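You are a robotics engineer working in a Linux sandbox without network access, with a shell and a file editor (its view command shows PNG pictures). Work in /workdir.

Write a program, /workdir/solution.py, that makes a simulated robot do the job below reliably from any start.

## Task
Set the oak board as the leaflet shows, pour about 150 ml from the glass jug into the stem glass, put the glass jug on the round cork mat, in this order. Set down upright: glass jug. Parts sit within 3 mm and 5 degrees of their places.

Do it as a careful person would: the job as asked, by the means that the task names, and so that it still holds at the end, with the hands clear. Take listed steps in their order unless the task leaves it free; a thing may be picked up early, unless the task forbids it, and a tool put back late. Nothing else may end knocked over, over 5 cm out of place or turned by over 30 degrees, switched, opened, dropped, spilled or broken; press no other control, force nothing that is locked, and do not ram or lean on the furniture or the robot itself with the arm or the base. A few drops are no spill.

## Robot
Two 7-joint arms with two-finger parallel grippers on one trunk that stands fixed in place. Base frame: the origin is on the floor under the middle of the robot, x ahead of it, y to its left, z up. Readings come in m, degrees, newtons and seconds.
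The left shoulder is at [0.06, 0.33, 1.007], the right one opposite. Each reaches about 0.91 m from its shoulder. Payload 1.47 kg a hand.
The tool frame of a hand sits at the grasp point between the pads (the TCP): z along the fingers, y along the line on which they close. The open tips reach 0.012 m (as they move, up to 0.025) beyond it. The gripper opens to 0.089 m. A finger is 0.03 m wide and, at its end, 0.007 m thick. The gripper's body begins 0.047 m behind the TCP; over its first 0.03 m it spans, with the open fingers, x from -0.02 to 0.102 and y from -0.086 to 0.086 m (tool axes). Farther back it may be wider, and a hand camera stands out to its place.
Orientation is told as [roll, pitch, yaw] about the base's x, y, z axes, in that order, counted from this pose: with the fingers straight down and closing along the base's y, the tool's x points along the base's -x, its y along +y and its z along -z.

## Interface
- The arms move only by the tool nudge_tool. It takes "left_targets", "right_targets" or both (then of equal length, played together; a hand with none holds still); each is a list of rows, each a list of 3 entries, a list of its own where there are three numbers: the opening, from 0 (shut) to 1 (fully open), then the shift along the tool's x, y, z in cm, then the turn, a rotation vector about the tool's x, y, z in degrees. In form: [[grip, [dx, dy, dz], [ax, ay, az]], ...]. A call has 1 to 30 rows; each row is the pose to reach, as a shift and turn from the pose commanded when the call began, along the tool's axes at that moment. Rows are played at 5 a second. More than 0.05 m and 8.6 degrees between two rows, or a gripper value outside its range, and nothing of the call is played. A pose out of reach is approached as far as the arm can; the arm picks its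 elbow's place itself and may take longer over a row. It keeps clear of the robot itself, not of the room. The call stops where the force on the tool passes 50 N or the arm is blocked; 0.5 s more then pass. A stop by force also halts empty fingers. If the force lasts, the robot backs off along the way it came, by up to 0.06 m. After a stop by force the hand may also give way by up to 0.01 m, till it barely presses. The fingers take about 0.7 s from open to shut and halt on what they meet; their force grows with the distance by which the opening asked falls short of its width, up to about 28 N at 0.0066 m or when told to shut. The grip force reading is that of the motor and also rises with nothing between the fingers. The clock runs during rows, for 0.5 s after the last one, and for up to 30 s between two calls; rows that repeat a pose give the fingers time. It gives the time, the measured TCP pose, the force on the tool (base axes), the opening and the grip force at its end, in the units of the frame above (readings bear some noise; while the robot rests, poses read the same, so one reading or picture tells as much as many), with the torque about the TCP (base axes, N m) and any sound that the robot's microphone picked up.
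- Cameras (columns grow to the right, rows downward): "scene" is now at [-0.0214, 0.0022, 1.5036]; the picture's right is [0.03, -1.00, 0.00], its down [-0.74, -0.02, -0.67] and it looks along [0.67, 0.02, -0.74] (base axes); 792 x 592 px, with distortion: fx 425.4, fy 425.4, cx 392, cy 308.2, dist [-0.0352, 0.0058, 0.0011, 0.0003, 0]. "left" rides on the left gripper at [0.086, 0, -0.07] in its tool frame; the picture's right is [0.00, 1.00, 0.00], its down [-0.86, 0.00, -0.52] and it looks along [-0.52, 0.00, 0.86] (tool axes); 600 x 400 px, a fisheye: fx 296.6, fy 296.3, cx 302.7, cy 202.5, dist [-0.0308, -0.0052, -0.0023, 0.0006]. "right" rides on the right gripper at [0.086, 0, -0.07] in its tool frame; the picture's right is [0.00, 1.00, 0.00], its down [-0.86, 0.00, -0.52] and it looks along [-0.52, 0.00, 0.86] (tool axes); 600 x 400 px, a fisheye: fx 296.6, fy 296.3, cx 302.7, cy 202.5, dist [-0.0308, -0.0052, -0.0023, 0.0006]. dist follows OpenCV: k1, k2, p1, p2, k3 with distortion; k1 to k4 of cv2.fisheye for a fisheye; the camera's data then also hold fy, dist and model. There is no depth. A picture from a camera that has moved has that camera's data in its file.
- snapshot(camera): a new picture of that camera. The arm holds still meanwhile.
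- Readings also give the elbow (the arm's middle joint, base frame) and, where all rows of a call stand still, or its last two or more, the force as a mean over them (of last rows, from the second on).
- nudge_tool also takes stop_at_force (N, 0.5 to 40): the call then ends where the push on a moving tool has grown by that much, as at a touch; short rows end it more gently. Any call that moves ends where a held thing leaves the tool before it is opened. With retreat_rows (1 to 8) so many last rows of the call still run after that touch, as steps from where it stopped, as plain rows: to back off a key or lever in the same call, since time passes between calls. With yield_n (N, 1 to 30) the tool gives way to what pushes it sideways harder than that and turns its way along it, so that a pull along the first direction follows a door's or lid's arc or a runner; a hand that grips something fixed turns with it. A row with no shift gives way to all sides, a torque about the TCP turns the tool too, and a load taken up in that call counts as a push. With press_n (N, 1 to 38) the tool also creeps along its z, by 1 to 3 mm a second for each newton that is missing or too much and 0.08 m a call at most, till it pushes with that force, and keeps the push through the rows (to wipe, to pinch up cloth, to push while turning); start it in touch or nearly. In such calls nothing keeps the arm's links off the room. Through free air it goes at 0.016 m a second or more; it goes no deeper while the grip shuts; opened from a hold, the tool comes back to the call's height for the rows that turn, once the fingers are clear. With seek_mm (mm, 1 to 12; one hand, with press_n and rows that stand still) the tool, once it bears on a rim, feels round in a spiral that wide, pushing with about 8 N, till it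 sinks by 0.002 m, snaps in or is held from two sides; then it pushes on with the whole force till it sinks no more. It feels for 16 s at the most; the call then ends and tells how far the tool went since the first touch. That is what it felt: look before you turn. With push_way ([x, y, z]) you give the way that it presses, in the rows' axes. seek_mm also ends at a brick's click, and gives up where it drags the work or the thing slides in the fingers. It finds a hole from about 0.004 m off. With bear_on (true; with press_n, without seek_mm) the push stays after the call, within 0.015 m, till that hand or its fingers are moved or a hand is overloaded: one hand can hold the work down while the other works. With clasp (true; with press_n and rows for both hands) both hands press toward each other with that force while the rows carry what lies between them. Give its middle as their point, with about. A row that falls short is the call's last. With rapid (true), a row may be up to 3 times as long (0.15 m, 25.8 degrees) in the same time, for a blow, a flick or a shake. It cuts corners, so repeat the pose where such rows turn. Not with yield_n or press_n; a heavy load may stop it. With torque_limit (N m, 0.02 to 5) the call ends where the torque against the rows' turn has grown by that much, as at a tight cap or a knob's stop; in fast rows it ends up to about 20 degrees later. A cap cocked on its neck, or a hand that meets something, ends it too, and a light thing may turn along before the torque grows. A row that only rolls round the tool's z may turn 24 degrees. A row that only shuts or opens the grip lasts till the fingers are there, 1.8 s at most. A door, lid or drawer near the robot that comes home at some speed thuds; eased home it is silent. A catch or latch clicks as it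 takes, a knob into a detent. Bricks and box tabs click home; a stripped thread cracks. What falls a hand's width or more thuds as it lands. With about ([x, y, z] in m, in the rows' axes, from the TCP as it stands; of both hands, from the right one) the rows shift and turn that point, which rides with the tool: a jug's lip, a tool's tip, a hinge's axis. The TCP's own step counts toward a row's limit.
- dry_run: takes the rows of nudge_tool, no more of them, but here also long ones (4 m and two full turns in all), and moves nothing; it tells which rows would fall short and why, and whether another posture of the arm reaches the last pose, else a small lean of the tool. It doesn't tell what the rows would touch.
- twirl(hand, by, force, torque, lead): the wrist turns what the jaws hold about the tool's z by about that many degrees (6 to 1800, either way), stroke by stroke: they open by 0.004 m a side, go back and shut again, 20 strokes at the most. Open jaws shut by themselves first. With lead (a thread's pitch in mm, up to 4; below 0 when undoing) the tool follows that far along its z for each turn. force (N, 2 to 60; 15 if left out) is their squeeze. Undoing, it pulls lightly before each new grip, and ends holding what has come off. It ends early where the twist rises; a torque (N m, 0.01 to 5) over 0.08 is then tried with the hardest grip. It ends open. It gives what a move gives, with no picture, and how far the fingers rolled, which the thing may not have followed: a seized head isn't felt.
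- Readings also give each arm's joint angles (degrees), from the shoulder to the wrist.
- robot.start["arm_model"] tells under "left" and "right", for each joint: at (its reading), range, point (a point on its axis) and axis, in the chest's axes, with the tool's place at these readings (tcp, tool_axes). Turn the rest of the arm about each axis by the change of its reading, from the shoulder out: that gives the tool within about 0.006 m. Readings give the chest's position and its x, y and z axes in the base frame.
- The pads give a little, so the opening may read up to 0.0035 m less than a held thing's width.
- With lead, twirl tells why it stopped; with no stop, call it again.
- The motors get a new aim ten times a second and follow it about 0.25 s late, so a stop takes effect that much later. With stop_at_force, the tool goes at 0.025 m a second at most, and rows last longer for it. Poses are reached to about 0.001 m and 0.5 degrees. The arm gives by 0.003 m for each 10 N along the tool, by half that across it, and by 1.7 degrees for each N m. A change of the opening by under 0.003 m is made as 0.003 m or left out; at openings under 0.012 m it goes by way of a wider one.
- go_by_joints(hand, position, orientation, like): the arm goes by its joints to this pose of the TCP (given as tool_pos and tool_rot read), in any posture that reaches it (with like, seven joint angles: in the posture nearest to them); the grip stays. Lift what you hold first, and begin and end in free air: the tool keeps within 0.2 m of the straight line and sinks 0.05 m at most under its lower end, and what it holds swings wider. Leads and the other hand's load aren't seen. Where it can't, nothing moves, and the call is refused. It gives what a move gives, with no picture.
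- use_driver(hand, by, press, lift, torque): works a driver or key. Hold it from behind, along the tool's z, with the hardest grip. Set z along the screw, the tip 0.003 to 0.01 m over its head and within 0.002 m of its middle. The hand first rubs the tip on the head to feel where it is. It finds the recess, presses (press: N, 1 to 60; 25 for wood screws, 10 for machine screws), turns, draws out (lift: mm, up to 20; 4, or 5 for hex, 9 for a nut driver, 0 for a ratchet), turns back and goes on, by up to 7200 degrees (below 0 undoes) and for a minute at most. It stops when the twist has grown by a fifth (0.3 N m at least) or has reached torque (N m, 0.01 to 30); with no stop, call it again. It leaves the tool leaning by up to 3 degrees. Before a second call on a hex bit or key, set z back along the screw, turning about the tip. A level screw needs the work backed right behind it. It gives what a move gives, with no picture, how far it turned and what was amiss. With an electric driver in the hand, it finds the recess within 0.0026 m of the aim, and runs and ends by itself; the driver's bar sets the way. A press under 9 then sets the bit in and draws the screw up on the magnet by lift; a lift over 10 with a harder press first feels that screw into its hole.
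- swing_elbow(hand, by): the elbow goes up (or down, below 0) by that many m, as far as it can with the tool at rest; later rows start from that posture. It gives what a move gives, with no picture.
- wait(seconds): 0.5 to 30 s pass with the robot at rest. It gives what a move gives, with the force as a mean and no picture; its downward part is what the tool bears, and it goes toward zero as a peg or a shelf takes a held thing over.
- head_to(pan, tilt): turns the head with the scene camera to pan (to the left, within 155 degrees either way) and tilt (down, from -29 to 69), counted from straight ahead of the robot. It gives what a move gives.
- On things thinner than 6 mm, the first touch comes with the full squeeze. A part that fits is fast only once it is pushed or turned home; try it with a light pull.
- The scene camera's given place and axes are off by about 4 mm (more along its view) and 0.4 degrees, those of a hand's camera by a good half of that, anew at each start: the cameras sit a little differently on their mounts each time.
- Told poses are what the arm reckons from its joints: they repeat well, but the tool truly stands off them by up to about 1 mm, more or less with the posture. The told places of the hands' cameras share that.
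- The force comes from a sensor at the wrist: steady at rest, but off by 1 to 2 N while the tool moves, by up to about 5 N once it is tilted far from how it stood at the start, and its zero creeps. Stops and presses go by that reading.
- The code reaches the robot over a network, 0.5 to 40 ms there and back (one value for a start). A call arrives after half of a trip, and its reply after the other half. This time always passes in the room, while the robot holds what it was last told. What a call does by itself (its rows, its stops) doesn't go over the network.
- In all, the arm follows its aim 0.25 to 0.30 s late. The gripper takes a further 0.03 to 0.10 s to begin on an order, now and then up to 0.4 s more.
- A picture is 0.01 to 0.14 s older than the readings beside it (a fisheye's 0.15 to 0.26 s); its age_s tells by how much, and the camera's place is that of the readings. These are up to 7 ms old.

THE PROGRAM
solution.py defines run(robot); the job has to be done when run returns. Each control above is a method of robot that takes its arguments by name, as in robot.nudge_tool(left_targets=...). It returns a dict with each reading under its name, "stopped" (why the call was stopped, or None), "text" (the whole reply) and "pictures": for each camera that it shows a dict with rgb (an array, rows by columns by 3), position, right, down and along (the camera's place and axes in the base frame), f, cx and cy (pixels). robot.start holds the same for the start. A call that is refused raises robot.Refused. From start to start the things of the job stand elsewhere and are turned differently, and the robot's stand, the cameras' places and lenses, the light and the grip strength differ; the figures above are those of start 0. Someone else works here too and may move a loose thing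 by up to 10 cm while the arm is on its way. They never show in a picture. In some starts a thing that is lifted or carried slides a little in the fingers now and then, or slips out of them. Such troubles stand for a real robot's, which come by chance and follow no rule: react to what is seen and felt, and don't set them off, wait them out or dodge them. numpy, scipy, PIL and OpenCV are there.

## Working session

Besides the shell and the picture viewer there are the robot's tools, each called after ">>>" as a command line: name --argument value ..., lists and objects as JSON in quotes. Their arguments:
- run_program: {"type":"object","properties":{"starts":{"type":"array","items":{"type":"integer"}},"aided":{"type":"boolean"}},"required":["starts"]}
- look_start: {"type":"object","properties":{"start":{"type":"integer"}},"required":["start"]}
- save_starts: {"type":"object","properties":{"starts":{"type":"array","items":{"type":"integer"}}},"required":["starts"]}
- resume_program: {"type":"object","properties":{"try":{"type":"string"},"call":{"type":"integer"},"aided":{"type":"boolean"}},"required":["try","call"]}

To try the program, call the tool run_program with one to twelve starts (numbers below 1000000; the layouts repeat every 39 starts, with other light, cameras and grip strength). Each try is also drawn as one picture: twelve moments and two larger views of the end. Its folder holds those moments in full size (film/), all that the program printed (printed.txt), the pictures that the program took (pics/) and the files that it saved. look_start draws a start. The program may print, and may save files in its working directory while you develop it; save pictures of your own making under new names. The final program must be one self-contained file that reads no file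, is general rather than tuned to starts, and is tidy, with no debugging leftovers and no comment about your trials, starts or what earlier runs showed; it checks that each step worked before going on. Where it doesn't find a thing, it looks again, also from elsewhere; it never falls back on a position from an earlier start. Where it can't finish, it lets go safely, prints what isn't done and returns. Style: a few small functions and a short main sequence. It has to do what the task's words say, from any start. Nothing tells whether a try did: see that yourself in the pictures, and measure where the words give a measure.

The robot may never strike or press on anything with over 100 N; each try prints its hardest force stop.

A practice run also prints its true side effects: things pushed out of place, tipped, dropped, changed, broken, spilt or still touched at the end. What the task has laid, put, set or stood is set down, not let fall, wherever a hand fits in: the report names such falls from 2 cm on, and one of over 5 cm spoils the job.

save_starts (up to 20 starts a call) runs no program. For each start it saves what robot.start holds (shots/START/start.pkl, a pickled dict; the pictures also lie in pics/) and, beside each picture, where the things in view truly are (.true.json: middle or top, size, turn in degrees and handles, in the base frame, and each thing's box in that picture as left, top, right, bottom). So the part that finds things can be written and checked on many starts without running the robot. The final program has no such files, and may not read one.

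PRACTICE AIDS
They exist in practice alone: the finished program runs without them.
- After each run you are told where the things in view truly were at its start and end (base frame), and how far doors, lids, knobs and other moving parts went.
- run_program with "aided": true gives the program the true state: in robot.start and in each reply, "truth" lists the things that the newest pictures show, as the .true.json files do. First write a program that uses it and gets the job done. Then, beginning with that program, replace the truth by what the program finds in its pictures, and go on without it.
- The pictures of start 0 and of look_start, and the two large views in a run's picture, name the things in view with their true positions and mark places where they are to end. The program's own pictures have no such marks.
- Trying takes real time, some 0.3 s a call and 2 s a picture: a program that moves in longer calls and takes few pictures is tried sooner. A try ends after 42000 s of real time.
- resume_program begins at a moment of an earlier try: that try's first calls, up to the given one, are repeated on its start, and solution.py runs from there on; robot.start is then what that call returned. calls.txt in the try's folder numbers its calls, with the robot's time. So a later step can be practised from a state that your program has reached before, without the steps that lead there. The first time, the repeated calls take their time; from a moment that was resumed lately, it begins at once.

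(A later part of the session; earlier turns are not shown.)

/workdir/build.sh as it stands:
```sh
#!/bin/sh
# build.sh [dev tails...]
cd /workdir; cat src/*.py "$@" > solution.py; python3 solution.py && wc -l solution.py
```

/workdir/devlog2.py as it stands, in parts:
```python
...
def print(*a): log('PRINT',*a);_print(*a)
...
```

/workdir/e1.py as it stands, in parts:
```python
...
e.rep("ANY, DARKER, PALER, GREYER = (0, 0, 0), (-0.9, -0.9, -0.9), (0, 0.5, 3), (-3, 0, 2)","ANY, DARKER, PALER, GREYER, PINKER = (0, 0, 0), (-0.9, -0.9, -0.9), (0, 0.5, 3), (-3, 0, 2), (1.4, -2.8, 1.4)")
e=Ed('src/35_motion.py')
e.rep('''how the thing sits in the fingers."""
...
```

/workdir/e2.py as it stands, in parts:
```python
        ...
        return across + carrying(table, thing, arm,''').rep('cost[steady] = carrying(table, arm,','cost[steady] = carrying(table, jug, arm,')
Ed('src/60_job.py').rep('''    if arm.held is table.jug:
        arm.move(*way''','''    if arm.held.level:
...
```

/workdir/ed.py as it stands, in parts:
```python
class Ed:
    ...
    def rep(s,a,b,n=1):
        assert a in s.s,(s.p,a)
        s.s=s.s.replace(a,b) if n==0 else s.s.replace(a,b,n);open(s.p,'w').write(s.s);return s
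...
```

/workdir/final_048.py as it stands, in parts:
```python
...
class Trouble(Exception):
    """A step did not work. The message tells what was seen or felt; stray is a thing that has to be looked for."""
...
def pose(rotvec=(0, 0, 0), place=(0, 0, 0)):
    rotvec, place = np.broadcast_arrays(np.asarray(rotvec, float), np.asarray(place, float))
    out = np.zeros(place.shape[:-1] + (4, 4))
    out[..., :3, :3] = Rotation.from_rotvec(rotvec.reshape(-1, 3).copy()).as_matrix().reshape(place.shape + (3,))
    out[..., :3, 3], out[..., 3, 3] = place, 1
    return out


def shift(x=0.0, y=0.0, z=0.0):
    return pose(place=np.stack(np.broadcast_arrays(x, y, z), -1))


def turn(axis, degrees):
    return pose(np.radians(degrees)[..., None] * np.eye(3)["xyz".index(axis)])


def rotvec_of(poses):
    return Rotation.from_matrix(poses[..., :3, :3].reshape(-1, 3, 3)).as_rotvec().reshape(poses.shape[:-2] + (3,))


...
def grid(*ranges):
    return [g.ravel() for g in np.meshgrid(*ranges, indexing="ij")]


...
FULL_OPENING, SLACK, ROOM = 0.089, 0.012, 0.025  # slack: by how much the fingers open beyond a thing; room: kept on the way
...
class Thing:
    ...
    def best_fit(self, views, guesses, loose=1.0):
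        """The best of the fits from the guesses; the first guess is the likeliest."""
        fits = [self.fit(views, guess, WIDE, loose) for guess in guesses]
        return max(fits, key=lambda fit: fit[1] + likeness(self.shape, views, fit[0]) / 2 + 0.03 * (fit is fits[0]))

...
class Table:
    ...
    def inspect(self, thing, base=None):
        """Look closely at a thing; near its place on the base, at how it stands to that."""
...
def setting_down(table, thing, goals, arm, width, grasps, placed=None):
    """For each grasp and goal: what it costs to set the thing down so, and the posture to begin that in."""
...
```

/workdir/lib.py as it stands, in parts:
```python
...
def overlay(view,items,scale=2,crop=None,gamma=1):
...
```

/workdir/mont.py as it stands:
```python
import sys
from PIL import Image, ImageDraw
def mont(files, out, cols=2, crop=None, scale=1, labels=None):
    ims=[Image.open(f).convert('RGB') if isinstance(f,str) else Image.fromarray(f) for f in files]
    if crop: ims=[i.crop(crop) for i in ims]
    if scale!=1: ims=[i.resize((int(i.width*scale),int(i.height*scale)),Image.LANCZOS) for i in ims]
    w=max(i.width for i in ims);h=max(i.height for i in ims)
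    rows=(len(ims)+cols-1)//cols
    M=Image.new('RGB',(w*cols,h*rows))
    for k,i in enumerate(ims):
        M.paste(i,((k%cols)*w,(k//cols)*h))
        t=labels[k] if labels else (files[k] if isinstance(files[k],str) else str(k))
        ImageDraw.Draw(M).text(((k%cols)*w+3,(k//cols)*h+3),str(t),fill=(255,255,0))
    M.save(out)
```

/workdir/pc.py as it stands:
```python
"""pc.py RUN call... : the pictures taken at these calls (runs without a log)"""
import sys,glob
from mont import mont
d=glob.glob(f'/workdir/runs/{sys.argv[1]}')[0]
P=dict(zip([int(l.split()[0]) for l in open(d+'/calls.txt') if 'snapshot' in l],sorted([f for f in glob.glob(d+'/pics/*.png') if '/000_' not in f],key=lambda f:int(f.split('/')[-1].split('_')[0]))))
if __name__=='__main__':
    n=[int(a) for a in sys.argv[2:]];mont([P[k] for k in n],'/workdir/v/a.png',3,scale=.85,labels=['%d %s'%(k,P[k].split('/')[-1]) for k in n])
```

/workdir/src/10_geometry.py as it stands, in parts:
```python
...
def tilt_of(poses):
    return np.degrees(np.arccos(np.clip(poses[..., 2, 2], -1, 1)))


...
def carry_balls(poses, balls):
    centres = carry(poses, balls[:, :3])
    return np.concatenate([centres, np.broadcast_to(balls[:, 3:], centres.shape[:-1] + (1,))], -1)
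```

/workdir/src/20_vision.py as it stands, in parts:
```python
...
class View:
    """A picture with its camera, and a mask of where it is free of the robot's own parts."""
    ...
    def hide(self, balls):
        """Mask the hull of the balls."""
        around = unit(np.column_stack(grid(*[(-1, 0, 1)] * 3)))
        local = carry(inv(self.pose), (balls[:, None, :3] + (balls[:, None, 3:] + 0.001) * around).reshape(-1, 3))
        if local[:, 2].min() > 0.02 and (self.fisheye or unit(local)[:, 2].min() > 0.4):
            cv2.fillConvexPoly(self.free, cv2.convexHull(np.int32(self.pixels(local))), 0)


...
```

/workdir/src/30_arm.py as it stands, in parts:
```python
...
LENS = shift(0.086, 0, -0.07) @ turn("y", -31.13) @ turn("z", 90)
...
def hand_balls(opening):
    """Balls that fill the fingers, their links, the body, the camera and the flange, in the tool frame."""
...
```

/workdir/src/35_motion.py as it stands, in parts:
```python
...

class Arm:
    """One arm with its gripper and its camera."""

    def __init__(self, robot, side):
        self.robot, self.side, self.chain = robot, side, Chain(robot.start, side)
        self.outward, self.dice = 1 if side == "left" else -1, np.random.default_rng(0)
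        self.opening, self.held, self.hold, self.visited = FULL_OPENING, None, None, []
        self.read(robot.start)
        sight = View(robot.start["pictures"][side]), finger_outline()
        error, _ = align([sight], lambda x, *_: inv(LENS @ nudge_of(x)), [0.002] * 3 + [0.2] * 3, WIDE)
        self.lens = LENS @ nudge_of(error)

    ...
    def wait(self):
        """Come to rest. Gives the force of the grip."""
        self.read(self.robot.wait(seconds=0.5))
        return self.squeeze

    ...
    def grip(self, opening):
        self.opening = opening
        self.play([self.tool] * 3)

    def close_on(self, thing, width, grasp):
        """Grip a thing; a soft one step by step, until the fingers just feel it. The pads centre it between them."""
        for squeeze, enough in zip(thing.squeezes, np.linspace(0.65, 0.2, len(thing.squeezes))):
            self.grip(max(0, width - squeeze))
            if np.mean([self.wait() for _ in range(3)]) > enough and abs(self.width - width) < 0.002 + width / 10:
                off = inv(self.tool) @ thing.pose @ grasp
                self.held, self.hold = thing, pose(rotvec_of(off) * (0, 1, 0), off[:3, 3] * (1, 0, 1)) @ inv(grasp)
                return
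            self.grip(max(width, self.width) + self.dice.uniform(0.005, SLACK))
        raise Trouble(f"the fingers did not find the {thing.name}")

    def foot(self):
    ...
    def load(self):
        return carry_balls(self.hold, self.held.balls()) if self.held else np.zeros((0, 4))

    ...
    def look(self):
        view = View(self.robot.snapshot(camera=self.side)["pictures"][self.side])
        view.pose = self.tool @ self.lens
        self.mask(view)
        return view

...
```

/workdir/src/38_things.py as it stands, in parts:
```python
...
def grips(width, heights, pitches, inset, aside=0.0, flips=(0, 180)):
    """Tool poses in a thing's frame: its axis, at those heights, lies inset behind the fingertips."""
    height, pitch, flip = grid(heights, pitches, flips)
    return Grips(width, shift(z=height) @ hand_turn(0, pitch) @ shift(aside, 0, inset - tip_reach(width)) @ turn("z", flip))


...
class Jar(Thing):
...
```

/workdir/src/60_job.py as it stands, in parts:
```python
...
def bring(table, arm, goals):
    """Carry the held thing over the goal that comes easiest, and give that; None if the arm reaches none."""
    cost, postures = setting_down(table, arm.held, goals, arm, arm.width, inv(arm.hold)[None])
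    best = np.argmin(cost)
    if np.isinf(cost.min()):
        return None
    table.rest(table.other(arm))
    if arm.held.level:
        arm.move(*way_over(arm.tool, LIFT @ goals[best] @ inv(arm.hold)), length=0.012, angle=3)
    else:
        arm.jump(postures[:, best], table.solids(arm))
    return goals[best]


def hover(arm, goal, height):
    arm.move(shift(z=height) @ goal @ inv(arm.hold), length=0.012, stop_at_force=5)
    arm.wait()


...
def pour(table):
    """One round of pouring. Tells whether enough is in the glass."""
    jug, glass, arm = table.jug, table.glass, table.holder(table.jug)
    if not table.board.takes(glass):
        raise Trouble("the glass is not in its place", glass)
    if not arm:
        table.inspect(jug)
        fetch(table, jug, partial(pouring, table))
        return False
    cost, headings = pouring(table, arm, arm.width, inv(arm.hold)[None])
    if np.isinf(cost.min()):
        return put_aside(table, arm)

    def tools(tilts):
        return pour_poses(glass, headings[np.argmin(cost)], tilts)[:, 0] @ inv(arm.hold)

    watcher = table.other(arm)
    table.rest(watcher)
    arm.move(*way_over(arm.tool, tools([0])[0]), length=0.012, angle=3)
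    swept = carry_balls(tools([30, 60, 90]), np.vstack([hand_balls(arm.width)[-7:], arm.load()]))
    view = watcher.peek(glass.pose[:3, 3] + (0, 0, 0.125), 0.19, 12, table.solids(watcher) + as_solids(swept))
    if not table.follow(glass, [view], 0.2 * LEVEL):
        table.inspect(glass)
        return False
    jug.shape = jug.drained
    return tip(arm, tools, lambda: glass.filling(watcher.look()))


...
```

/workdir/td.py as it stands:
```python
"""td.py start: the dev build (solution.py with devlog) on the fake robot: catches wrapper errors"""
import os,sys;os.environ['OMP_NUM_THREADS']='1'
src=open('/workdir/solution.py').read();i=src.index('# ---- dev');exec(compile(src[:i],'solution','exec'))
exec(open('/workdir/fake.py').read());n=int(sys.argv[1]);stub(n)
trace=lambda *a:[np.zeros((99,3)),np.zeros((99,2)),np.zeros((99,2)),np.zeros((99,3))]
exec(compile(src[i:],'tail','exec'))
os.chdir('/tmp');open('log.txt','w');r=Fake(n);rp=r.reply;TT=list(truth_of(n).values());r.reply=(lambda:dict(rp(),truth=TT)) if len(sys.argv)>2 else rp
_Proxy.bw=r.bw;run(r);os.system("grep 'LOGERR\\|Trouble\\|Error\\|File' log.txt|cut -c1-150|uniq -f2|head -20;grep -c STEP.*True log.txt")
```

```bash
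cd /workdir && cp -r src src_bak10 && cat > solution.py <<'E'
def run(robot):
    r = robot.wait(seconds=0.5)
    for s in ("left", "right"):
        print(s, r[s + "_width"], r[s + "_finger_force"], r[s + "_tool_pos"], r[s + "_tool_rot"], r.get(s + "_mean force"), r[s + "_ft_torque"])
E
sed -n 196,222p runs/048_start382/calls.txt | tr '\n' ';'
```

```text
196 334.1 s snapshot;197 337.8 s go_by_joints;198 338.9 s wait;199 340.4 s nudge_tool;200 344.2 s nudge_tool;201 345.2 s wait;202 345.3 s snapshot;203 348.9 s nudge_tool;204 350.3 s nudge_tool;205 351.3 s wait;206 352.4 s wait;207 353.4 s wait;208 355.2 s nudge_tool;209 357.9 s nudge_tool;210 360.7 s go_by_joints;211 361.7 s wait;212 363.1 s nudge_tool;213 364.1 s wait;214 364.2 s snapshot;215 366.6 s nudge_tool;216 367.6 s wait;217 367.7 s snapshot;218 370.0 s nudge_tool;219 371.1 s wait;220 371.1 s snapshot;221 372.4 s nudge_tool;222 373.4 s wait;
```

>>> resume_program --try "048_start382" --call 220 --aided true

```text
start 382: the program ran to its end; ended at 372 s after 1 calls; force stops 0; side effects: serve chia is still touched; picture: runs/049_start382/film.png
truly, at the start (base frame, m): oak board middle [0.657, 0.111, 0.752], turned -85.0 degrees; stem glass middle [0.526, 0.53, 0.833], turned 82.0 degrees; jar of sesame seeds middle [0.544, -0.434, 0.76], turned -1.0 degrees; jar of hemp seeds middle [0.63, -0.197, 0.79], turned 31.0 degrees; jar of chia seeds middle [0.56, -0.194, 0.79], turned -29.0 degrees; covered dish of goji berries middle [0.474, -0.119, 0.768], turned -155.0 degrees; garnish strawberry middle [0.584, -0.095, 0.751], turned -180.0 degrees; wooden seed scoop middle [0.48, -0.222, 0.762], turned 89.0 degrees; red paper straw middle [0.677, 0.448, 0.759], turned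 172.0 degrees; green paper straw middle [0.637, 0.453, 0.759], turned 172.0 degrees; glass jug middle [0.507, 0.397, 0.808], turned 172.0 degrees; round cork mat top [0.472, 0.106, 0.748], turned -86.0 degrees
truly, at the end (base frame, m): oak board middle [0.657, 0.111, 0.752], turned -85.0 degrees; stem glass middle [0.526, 0.53, 0.833], turned 82.0 degrees; jar of sesame seeds middle [0.696, 0.114, 0.792], turned -164.0 degrees; jar of hemp seeds middle [0.702, 0.053, 0.792], turned 108.0 degrees; jar of chia seeds middle [0.708, -0.009, 0.793], turned 53.0 degrees; covered dish of goji berries middle [0.474, -0.119, 0.768], turned -155.0 degrees; garnish strawberry middle [0.584, -0.095, 0.751], turned -180.0 degrees; wooden seed scoop middle [0.479, -0.222, 0.762], turned 27.0 degrees; red paper straw middle [0.677, 0.448, 0.759], turned 172.0 degrees; green paper straw middle [0.637, 0.453, 0.759], turned 172.0 degrees; glass jug middle [0.507, 0.397, 0.808], turned 172.0 degrees; round cork mat top [0.472, 0.106, 0.748], turned -86.0 degrees; serving leaflet middle [0.895, -0.003, 0.873], turned -99.0 degrees; round cork mat middle [0.472, 0.106, 0.744], turned -86.0 degrees; dark grey board middle [0.57, -0.25, 0.749], turned -90.0 degrees; dark grey board middle [0.577, 0.462, 0.749], turned 82.0 degrees
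left 0.0888 0.1 [0.4506, 0.5, 1.0999] [0.1, 0.1, -90.0] [-0.01, -0.12, -0.56] [0.01, 0.02, 0.01]
right 0.034 28.8 [0.7074, -0.0135, 0.8588] [0.0, 14.9, -100.3] [-0.09, -0.04, 3.02] [0.04, 0.02, 0.02]
```

```bash
cd /workdir && cp final_048.py solution.py && cat ed.py && python3 - <<'E'
from ed import Ed
e=Ed('src/35_motion.py')
e.rep("""        self.opening, self.held, self.hold, self.visited = FULL_OPENING, None, None, []
""","""        self.opening, self.held, self.hold, self.gripped, self.visited = FULL_OPENING, None, None, 0.0, []
""")
e.rep("""                self.held, self.hold = thing, pose(rotvec_of(off) * (0, 1, 0), off[:3, 3] * (1, 0, 1)) @ inv(grasp)
                return
            self.grip(max(width, self.width) + self.dice.uniform(0.005, SLACK))
        raise Trouble(f"the fingers did not find the {thing.name}")
""","""                self.held, self.hold, self.gripped = thing, between_pads(off) @ inv(grasp), self.width
                return
            self.grip(max(width, self.width) + self.dice.uniform(0.005, SLACK))
        raise Trouble(f"the fingers did not find the {thing.name}")

    def check_hold(self):
        \"\"\"Where the fingers have closed in since they gripped, the thing has sagged to its neck: see by how much.\"\"\"
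        if self.width < self.gripped - 0.003 and not self.held.level:
            self.wait()
            sag, swing = grid(np.arange(0, -0.051, -0.005), (0, -8, 8))
            seen, _ = self.held.best_fit([self.look()], shift(z=sag) @ self.tool @ turn("y", swing) @ self.hold)
            self.hold, self.gripped = between_pads(inv(self.tool) @ seen @ inv(self.hold)) @ self.hold, self.width
""")
e.rep("""class Arm:
""","""def between_pads(motion):
    \"\"\"The part of a motion in the tool frame that shut fingers allow a thing.\"\"\"
    return pose(rotvec_of(motion) * (0, 1, 0), motion[:3, 3] * (1, 0, 1))


class Arm:
""")
e=Ed('src/60_job.py')
e.rep("""    cost, postures = setting_down(table, arm.held, goals, arm, arm.width, inv(arm.hold)[None])
    best =""","""    arm.check_hold()
    cost, postures = setting_down(table, arm.held, goals, arm, arm.width, inv(arm.hold)[None])
    best =""")
e.rep("""def hover(arm, goal, height):
""","""def hover(arm, goal, height):
    arm.check_hold()
""")
e.rep("""        raise Trouble("the glass is not in its place", glass)
""","""        table.inspect(glass, table.board)
        raise Trouble("the glass was not seen in its place")
""")
e.rep("""        table.inspect(glass)
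        return False""","""        table.inspect(glass, table.board)
        return False""")
E
diff -r src src_bak10 | head -60; cat lib.py | head -40
```

```text
class Ed:
    def __init__(s,p): s.p=p;s.s=open(p).read()
    def rep(s,a,b,n=1):
        assert a in s.s,(s.p,a)
        s.s=s.s.replace(a,b) if n==0 else s.s.replace(a,b,n);open(s.p,'w').write(s.s);return s
    def cut(s,a,z,b):
        i=s.s.index(a);j=s.s.index(z,i+1) if z else len(s.s)
        s.s=s.s[:i]+b+s.s[j:];open(s.p,'w').write(s.s);return s
diff -r src/35_motion.py src_bak10/35_motion.py
12,16d11
< def between_pads(motion):
<     """The part of a motion in the tool frame that shut fingers allow a thing."""
<     return pose(rotvec_of(motion) * (0, 1, 0), motion[:3, 3] * (1, 0, 1))
< 
< 
23c18
<         self.opening, self.held, self.hold, self.gripped, self.visited = FULL_OPENING, None, None, 0.0, []
---
>         self.opening, self.held, self.hold, self.visited = FULL_OPENING, None, None, []
71c66
<                 self.held, self.hold, self.gripped = thing, between_pads(off) @ inv(grasp), self.width
---
>                 self.held, self.hold = thing, pose(rotvec_of(off) * (0, 1, 0), off[:3, 3] * (1, 0, 1)) @ inv(grasp)
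75,82d69
< 
<     def check_hold(self):
<         """Where the fingers have closed in since they gripped, the thing has sagged to its neck: see by how much."""
<         if self.width < self.gripped - 0.003 and not self.held.level:
<             self.wait()
<             sag, swing = grid(np.arange(0, -0.051, -0.005), (0, -8, 8))
<             seen, _ = self.held.best_fit([self.look()], shift(z=sag) @ self.tool @ turn("y", swing) @ self.hold)
<             self.hold, self.gripped = between_pads(inv(self.tool) @ seen @ inv(self.hold)) @ self.hold, self.width
diff -r src/60_job.py src_bak10/60_job.py
43d42
<     arm.check_hold()
57d55
<     arm.check_hold()
205,206c203
<         table.inspect(glass, table.board)
<         raise Trouble("the glass was not seen in its place")
---
>         raise Trouble("the glass is not in its place", glass)
224c221
<         table.inspect(glass, table.board)
---
>         table.inspect(glass)
import glob,pickle,sys,os,time
from scipy.optimize import least_squares
for _f in sorted(glob.glob('/workdir/src/*.py')): exec(compile(open(_f).read(),_f,'exec'))
from mont import mont
np.set_printoptions(precision=3,suppress=True,linewidth=200)
def overlay(view,items,scale=2,crop=None,gamma=1):
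    im=cv2.resize(np.clip(view.rgb,0,255),None,fx=scale,fy=scale,interpolation=cv2.INTER_CUBIC)
    im=(255*(np.clip(im,0,255)/255.)**gamma).astype(np.uint8);allp=[]
    for shape,T in items:
        pts,px,n,c=trace(view,shape,inv(view.pose)@T)
        for p,m in zip((px+0.5)*scale-0.5,n):
            cv2.line(im,tuple((p*16).astype(int)),tuple(((p+m*2.5)*16).astype(int)),(0,255,255),1,cv2.LINE_AA,4)
        allp.append(px)
    if crop:
        c=np.concatenate(allp);c=((c.min(0)+c.max(0))/2*scale).astype(int) if len(c) else np.array([300,200])*scale
        im=np.pad(im,((crop,crop),(crop,crop),(0,0)));im=im[c[1]:c[1]+2*crop,c[0]:c[0]+2*crop]
    return im
def thaw(d):
    v=View.__new__(View);v.__dict__.update(d);v.rgb=np.float32(v.rgb);v.free=np.float32(v.free);v.soft=np.log(cv2.GaussianBlur(v.rgb,(0,0),1.2)+20);return v
def survey(s):
    D,T=pickle.load(open(sorted(glob.glob(f'/workdir/runs/*_start{s}/survey.pkl'))[-1],'rb'))
    return [thaw(d) for d in D],T
import json
class Run:
    def __init__(s,pat):
        s.dir=sorted(glob.glob(f'/workdir/runs/{pat}'))[-1];L=pickle.load(open(s.dir+'/log.pkl','rb'));s.fits=L['fits'];s.L=L
        s.V={v[0]:v for v in L['views'] if v and v[1]>=0}
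        s.pics=[f for f in sorted(glob.glob(s.dir+'/pics/*.png'),key=lambda f:int(f.split('/')[-1].split('_')[0])) if '/000_' not in f[len(s.dir):]]
    def view(s,n):
        _,k,P,free,truth=s.V[n];p=json.load(open(s.pics[k][:-3]+'json'));p['rgb']=cv2.imread(s.pics[k])[:,:,::-1];p.setdefault('model','')
        v=View(p);v.pose=P;v.free=np.float32(np.unpackbits(free)[:v.free.size].reshape(v.free.shape));v.truth=truth;v.n=n;return v
    def sets(s,name):
        return [(n,nm,P,[s.view(v[0]) for v in vs]) for n,nm,P,vs in s.fits if name in nm]
def plot(x,ys,lo=None,hi=None,size=(380,180)):
    im=np.full((size[1],size[0],3),255,np.uint8);ys=np.array(ys);lo=ys.min() if lo is None else lo;hi=ys.max() if hi is None else hi
    X=lambda v:(np.asarray(v)-np.min(x))/np.ptp(x)*(size[0]-1);Y=lambda v:(hi-np.asarray(v))/(hi-lo)*(size[1]-1)
    cv2.line(im,(int(X(0)),0),(int(X(0)),size[1]),(200,200,200));cv2.line(im,(0,int(Y(0))),(size[0],int(Y(0))),(200,200,200));cv2.rectangle(im,(0,0),(size[0]-1,size[1]-1),(0,0,0))
    for y,c in zip(ys,[(0,0,255),(255,0,0),(0,160,0),(200,0,200),(0,0,0)]): cv2.polylines(im,[np.int32(np.c_[X(x),Y(y)])],False,c,1,cv2.LINE_AA)
    cv2.putText(im,'%.2f..%.2f'%(lo,hi),(size[0]-100,12),0,.4,(0,0,0));return im
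S8=(41,47,55,70,50,71,40,100)
```

```bash
cd /workdir && cat > j2.py <<'E'
from lib import *
from pc import P
j=Jar('chia jar');ims=[];lab=[]
def view(n):
    p=json.load(open(P[n][:-3]+'json'));p['rgb']=cv2.imread(P[n])[:,:,::-1];return View(p)
for n in map(int,sys.argv[2:]):
    v=view(n);T=v.pose@inv(LENS)
    G=grips(.04,(.05,),(75,),.007).tools
    H=min(inv(G),key=lambda h:tilt_of(T@h))
    class A: pass
    a=A();a.tool=T;a.width=.034;a.gripped=.0392;a.held=j;a.hold=H;a.wait=lambda:0
    balls=carry_balls(T,hand_balls(.034))
    for part in np.split(balls,[12,14,17,29,31,*range(34,len(balls))]): v.hide(part)
    a.look=lambda:v
    t0=time.time();Arm.check_hold(a);Q=T@a.hold
    print(n,'believed',(T@H)[:3,3],'seen',Q[:3,3],'tilt %.1f'%tilt_of(Q),'%.1fs'%(time.time()-t0))
    ims.append(overlay(v,[(j.shape,Q)],2,200));lab.append(str(n))
mont(ims,'v/a.png',4,labels=lab)
E
python3 j2.py 048_start382 214 217 220 292 295 298 305 308 311 383 386; grep -h closed runs/047_*/log.txt | awk '{print int($4)}' | sort -n | uniq -c | tr '\n' ';'
```

```text
214 believed [ 0.707 -0.011  0.861] seen [ 0.707 -0.014  0.82 ] tilt 1.0 0.4s
217 believed [ 0.707 -0.01   0.825] seen [ 0.707 -0.012  0.785] tilt 0.7 0.4s
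220 believed [ 0.708 -0.01   0.793] seen [ 0.707 -0.012  0.753] tilt 0.7 0.4s
292 believed [ 0.617 -0.182  0.857] seen [ 0.617 -0.183  0.817] tilt 0.3 0.4s
295 believed [ 0.617 -0.181  0.823] seen [ 0.616 -0.183  0.782] tilt 0.4 0.4s
298 believed [ 0.618 -0.181  0.79 ] seen [ 0.617 -0.183  0.75 ] tilt 0.4 0.4s
305 believed [ 0.707 -0.011  0.861] seen [ 0.707 -0.012  0.821] tilt 0.3 0.4s
308 believed [ 0.706 -0.01   0.826] seen [ 0.705 -0.012  0.785] tilt 0.9 0.4s
311 believed [ 0.707 -0.01   0.793] seen [ 0.705 -0.012  0.752] tilt 0.9 0.4s
383 believed [ 0.571 -0.229  0.858] seen [ 0.571 -0.23   0.818] tilt 0.9 0.4s
386 believed [ 0.572 -0.228  0.823] seen [ 0.572 -0.229  0.783] tilt 0.4 0.4s
     66 7;     10 8;     23 10;      4 11;     10 12;      3 19;     17 20;      6 27;      7 28;     36 39;      7 53;      5 54;      2 70;      2 71;     12 73;      6 74;      2 75;
```

View /workdir/v/a.png

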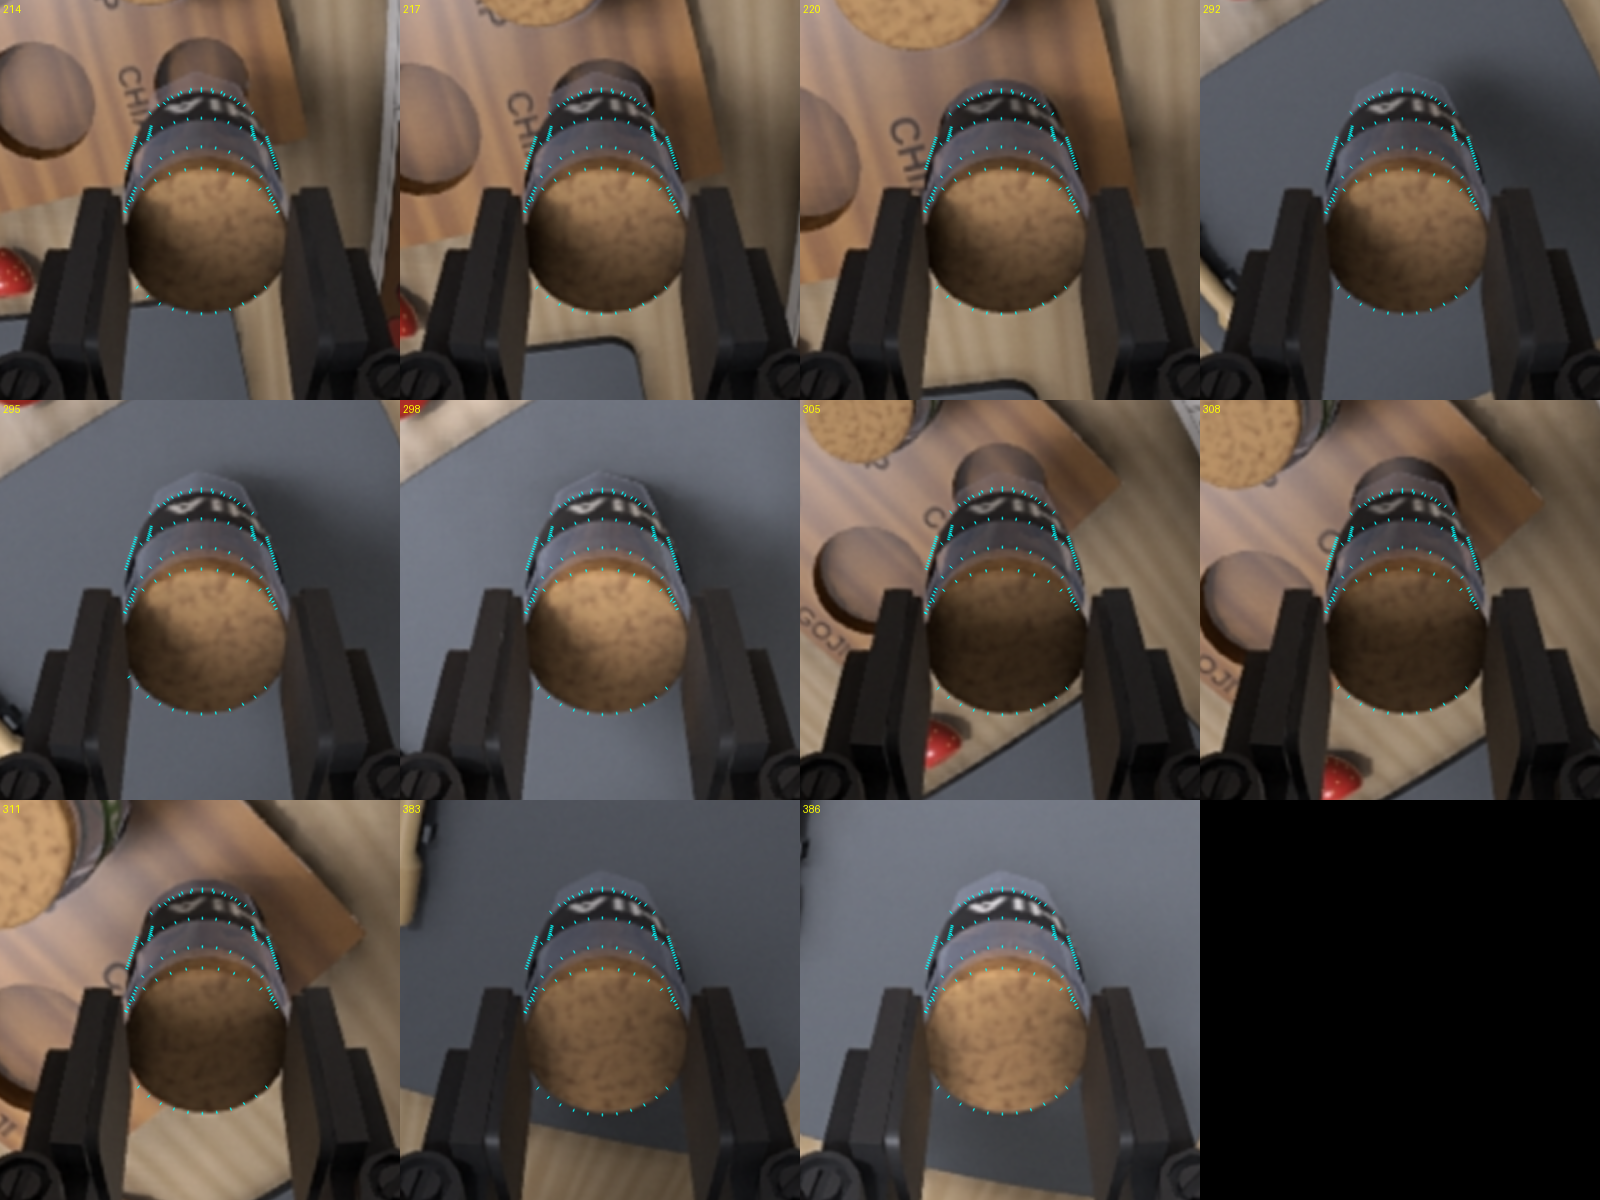

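```bash
cd /workdir && python3 t.py 11 13 31 12 2>&1 | cut -c1-250; ./build.sh devlog2.py && python3 td.py 14
```

```text
11 [1001s 160p cpu 140] ses:r2.1 hem:r1.4 chi:r1.3 goj:r1.3 str:l3.9 sco:r1.4 gla:l1.5 red:l3.3 gre:l1.8 jug(62):l2.7* jug:l3.5 
13 [971s 160p cpu 133] ses:r1.2 hem:r1.2 chi:r1.2 goj:r1.3 str:r3.8 sco:r1.6 gla:l2.4 red:l2.9 gre:l2.0 jug(62):l3.1* jug:l3.5 
31 [1105s 175p cpu 195] ses:r1.2 hem:r1.3 chi:r1.2 goj:r1.3 str(68):r4.6 str:r3.9 sco:r1.5 gla(52):l1.7 gla:l3.3 red:l4.0 gre:l2.1 jug(62):l2.8* jug:l3.2 
12 [982s 160p cpu 132] ses:r1.2 hem:r1.2 chi:r1.2 goj:r1.2 str:r3.8 sco:r1.8 gla:l2.0 red:l3.4 gre:l2.0 jug(62):l2.7* jug:l3.7 
1805 solution.py
14
156 ml are in the glass.
Done.
```

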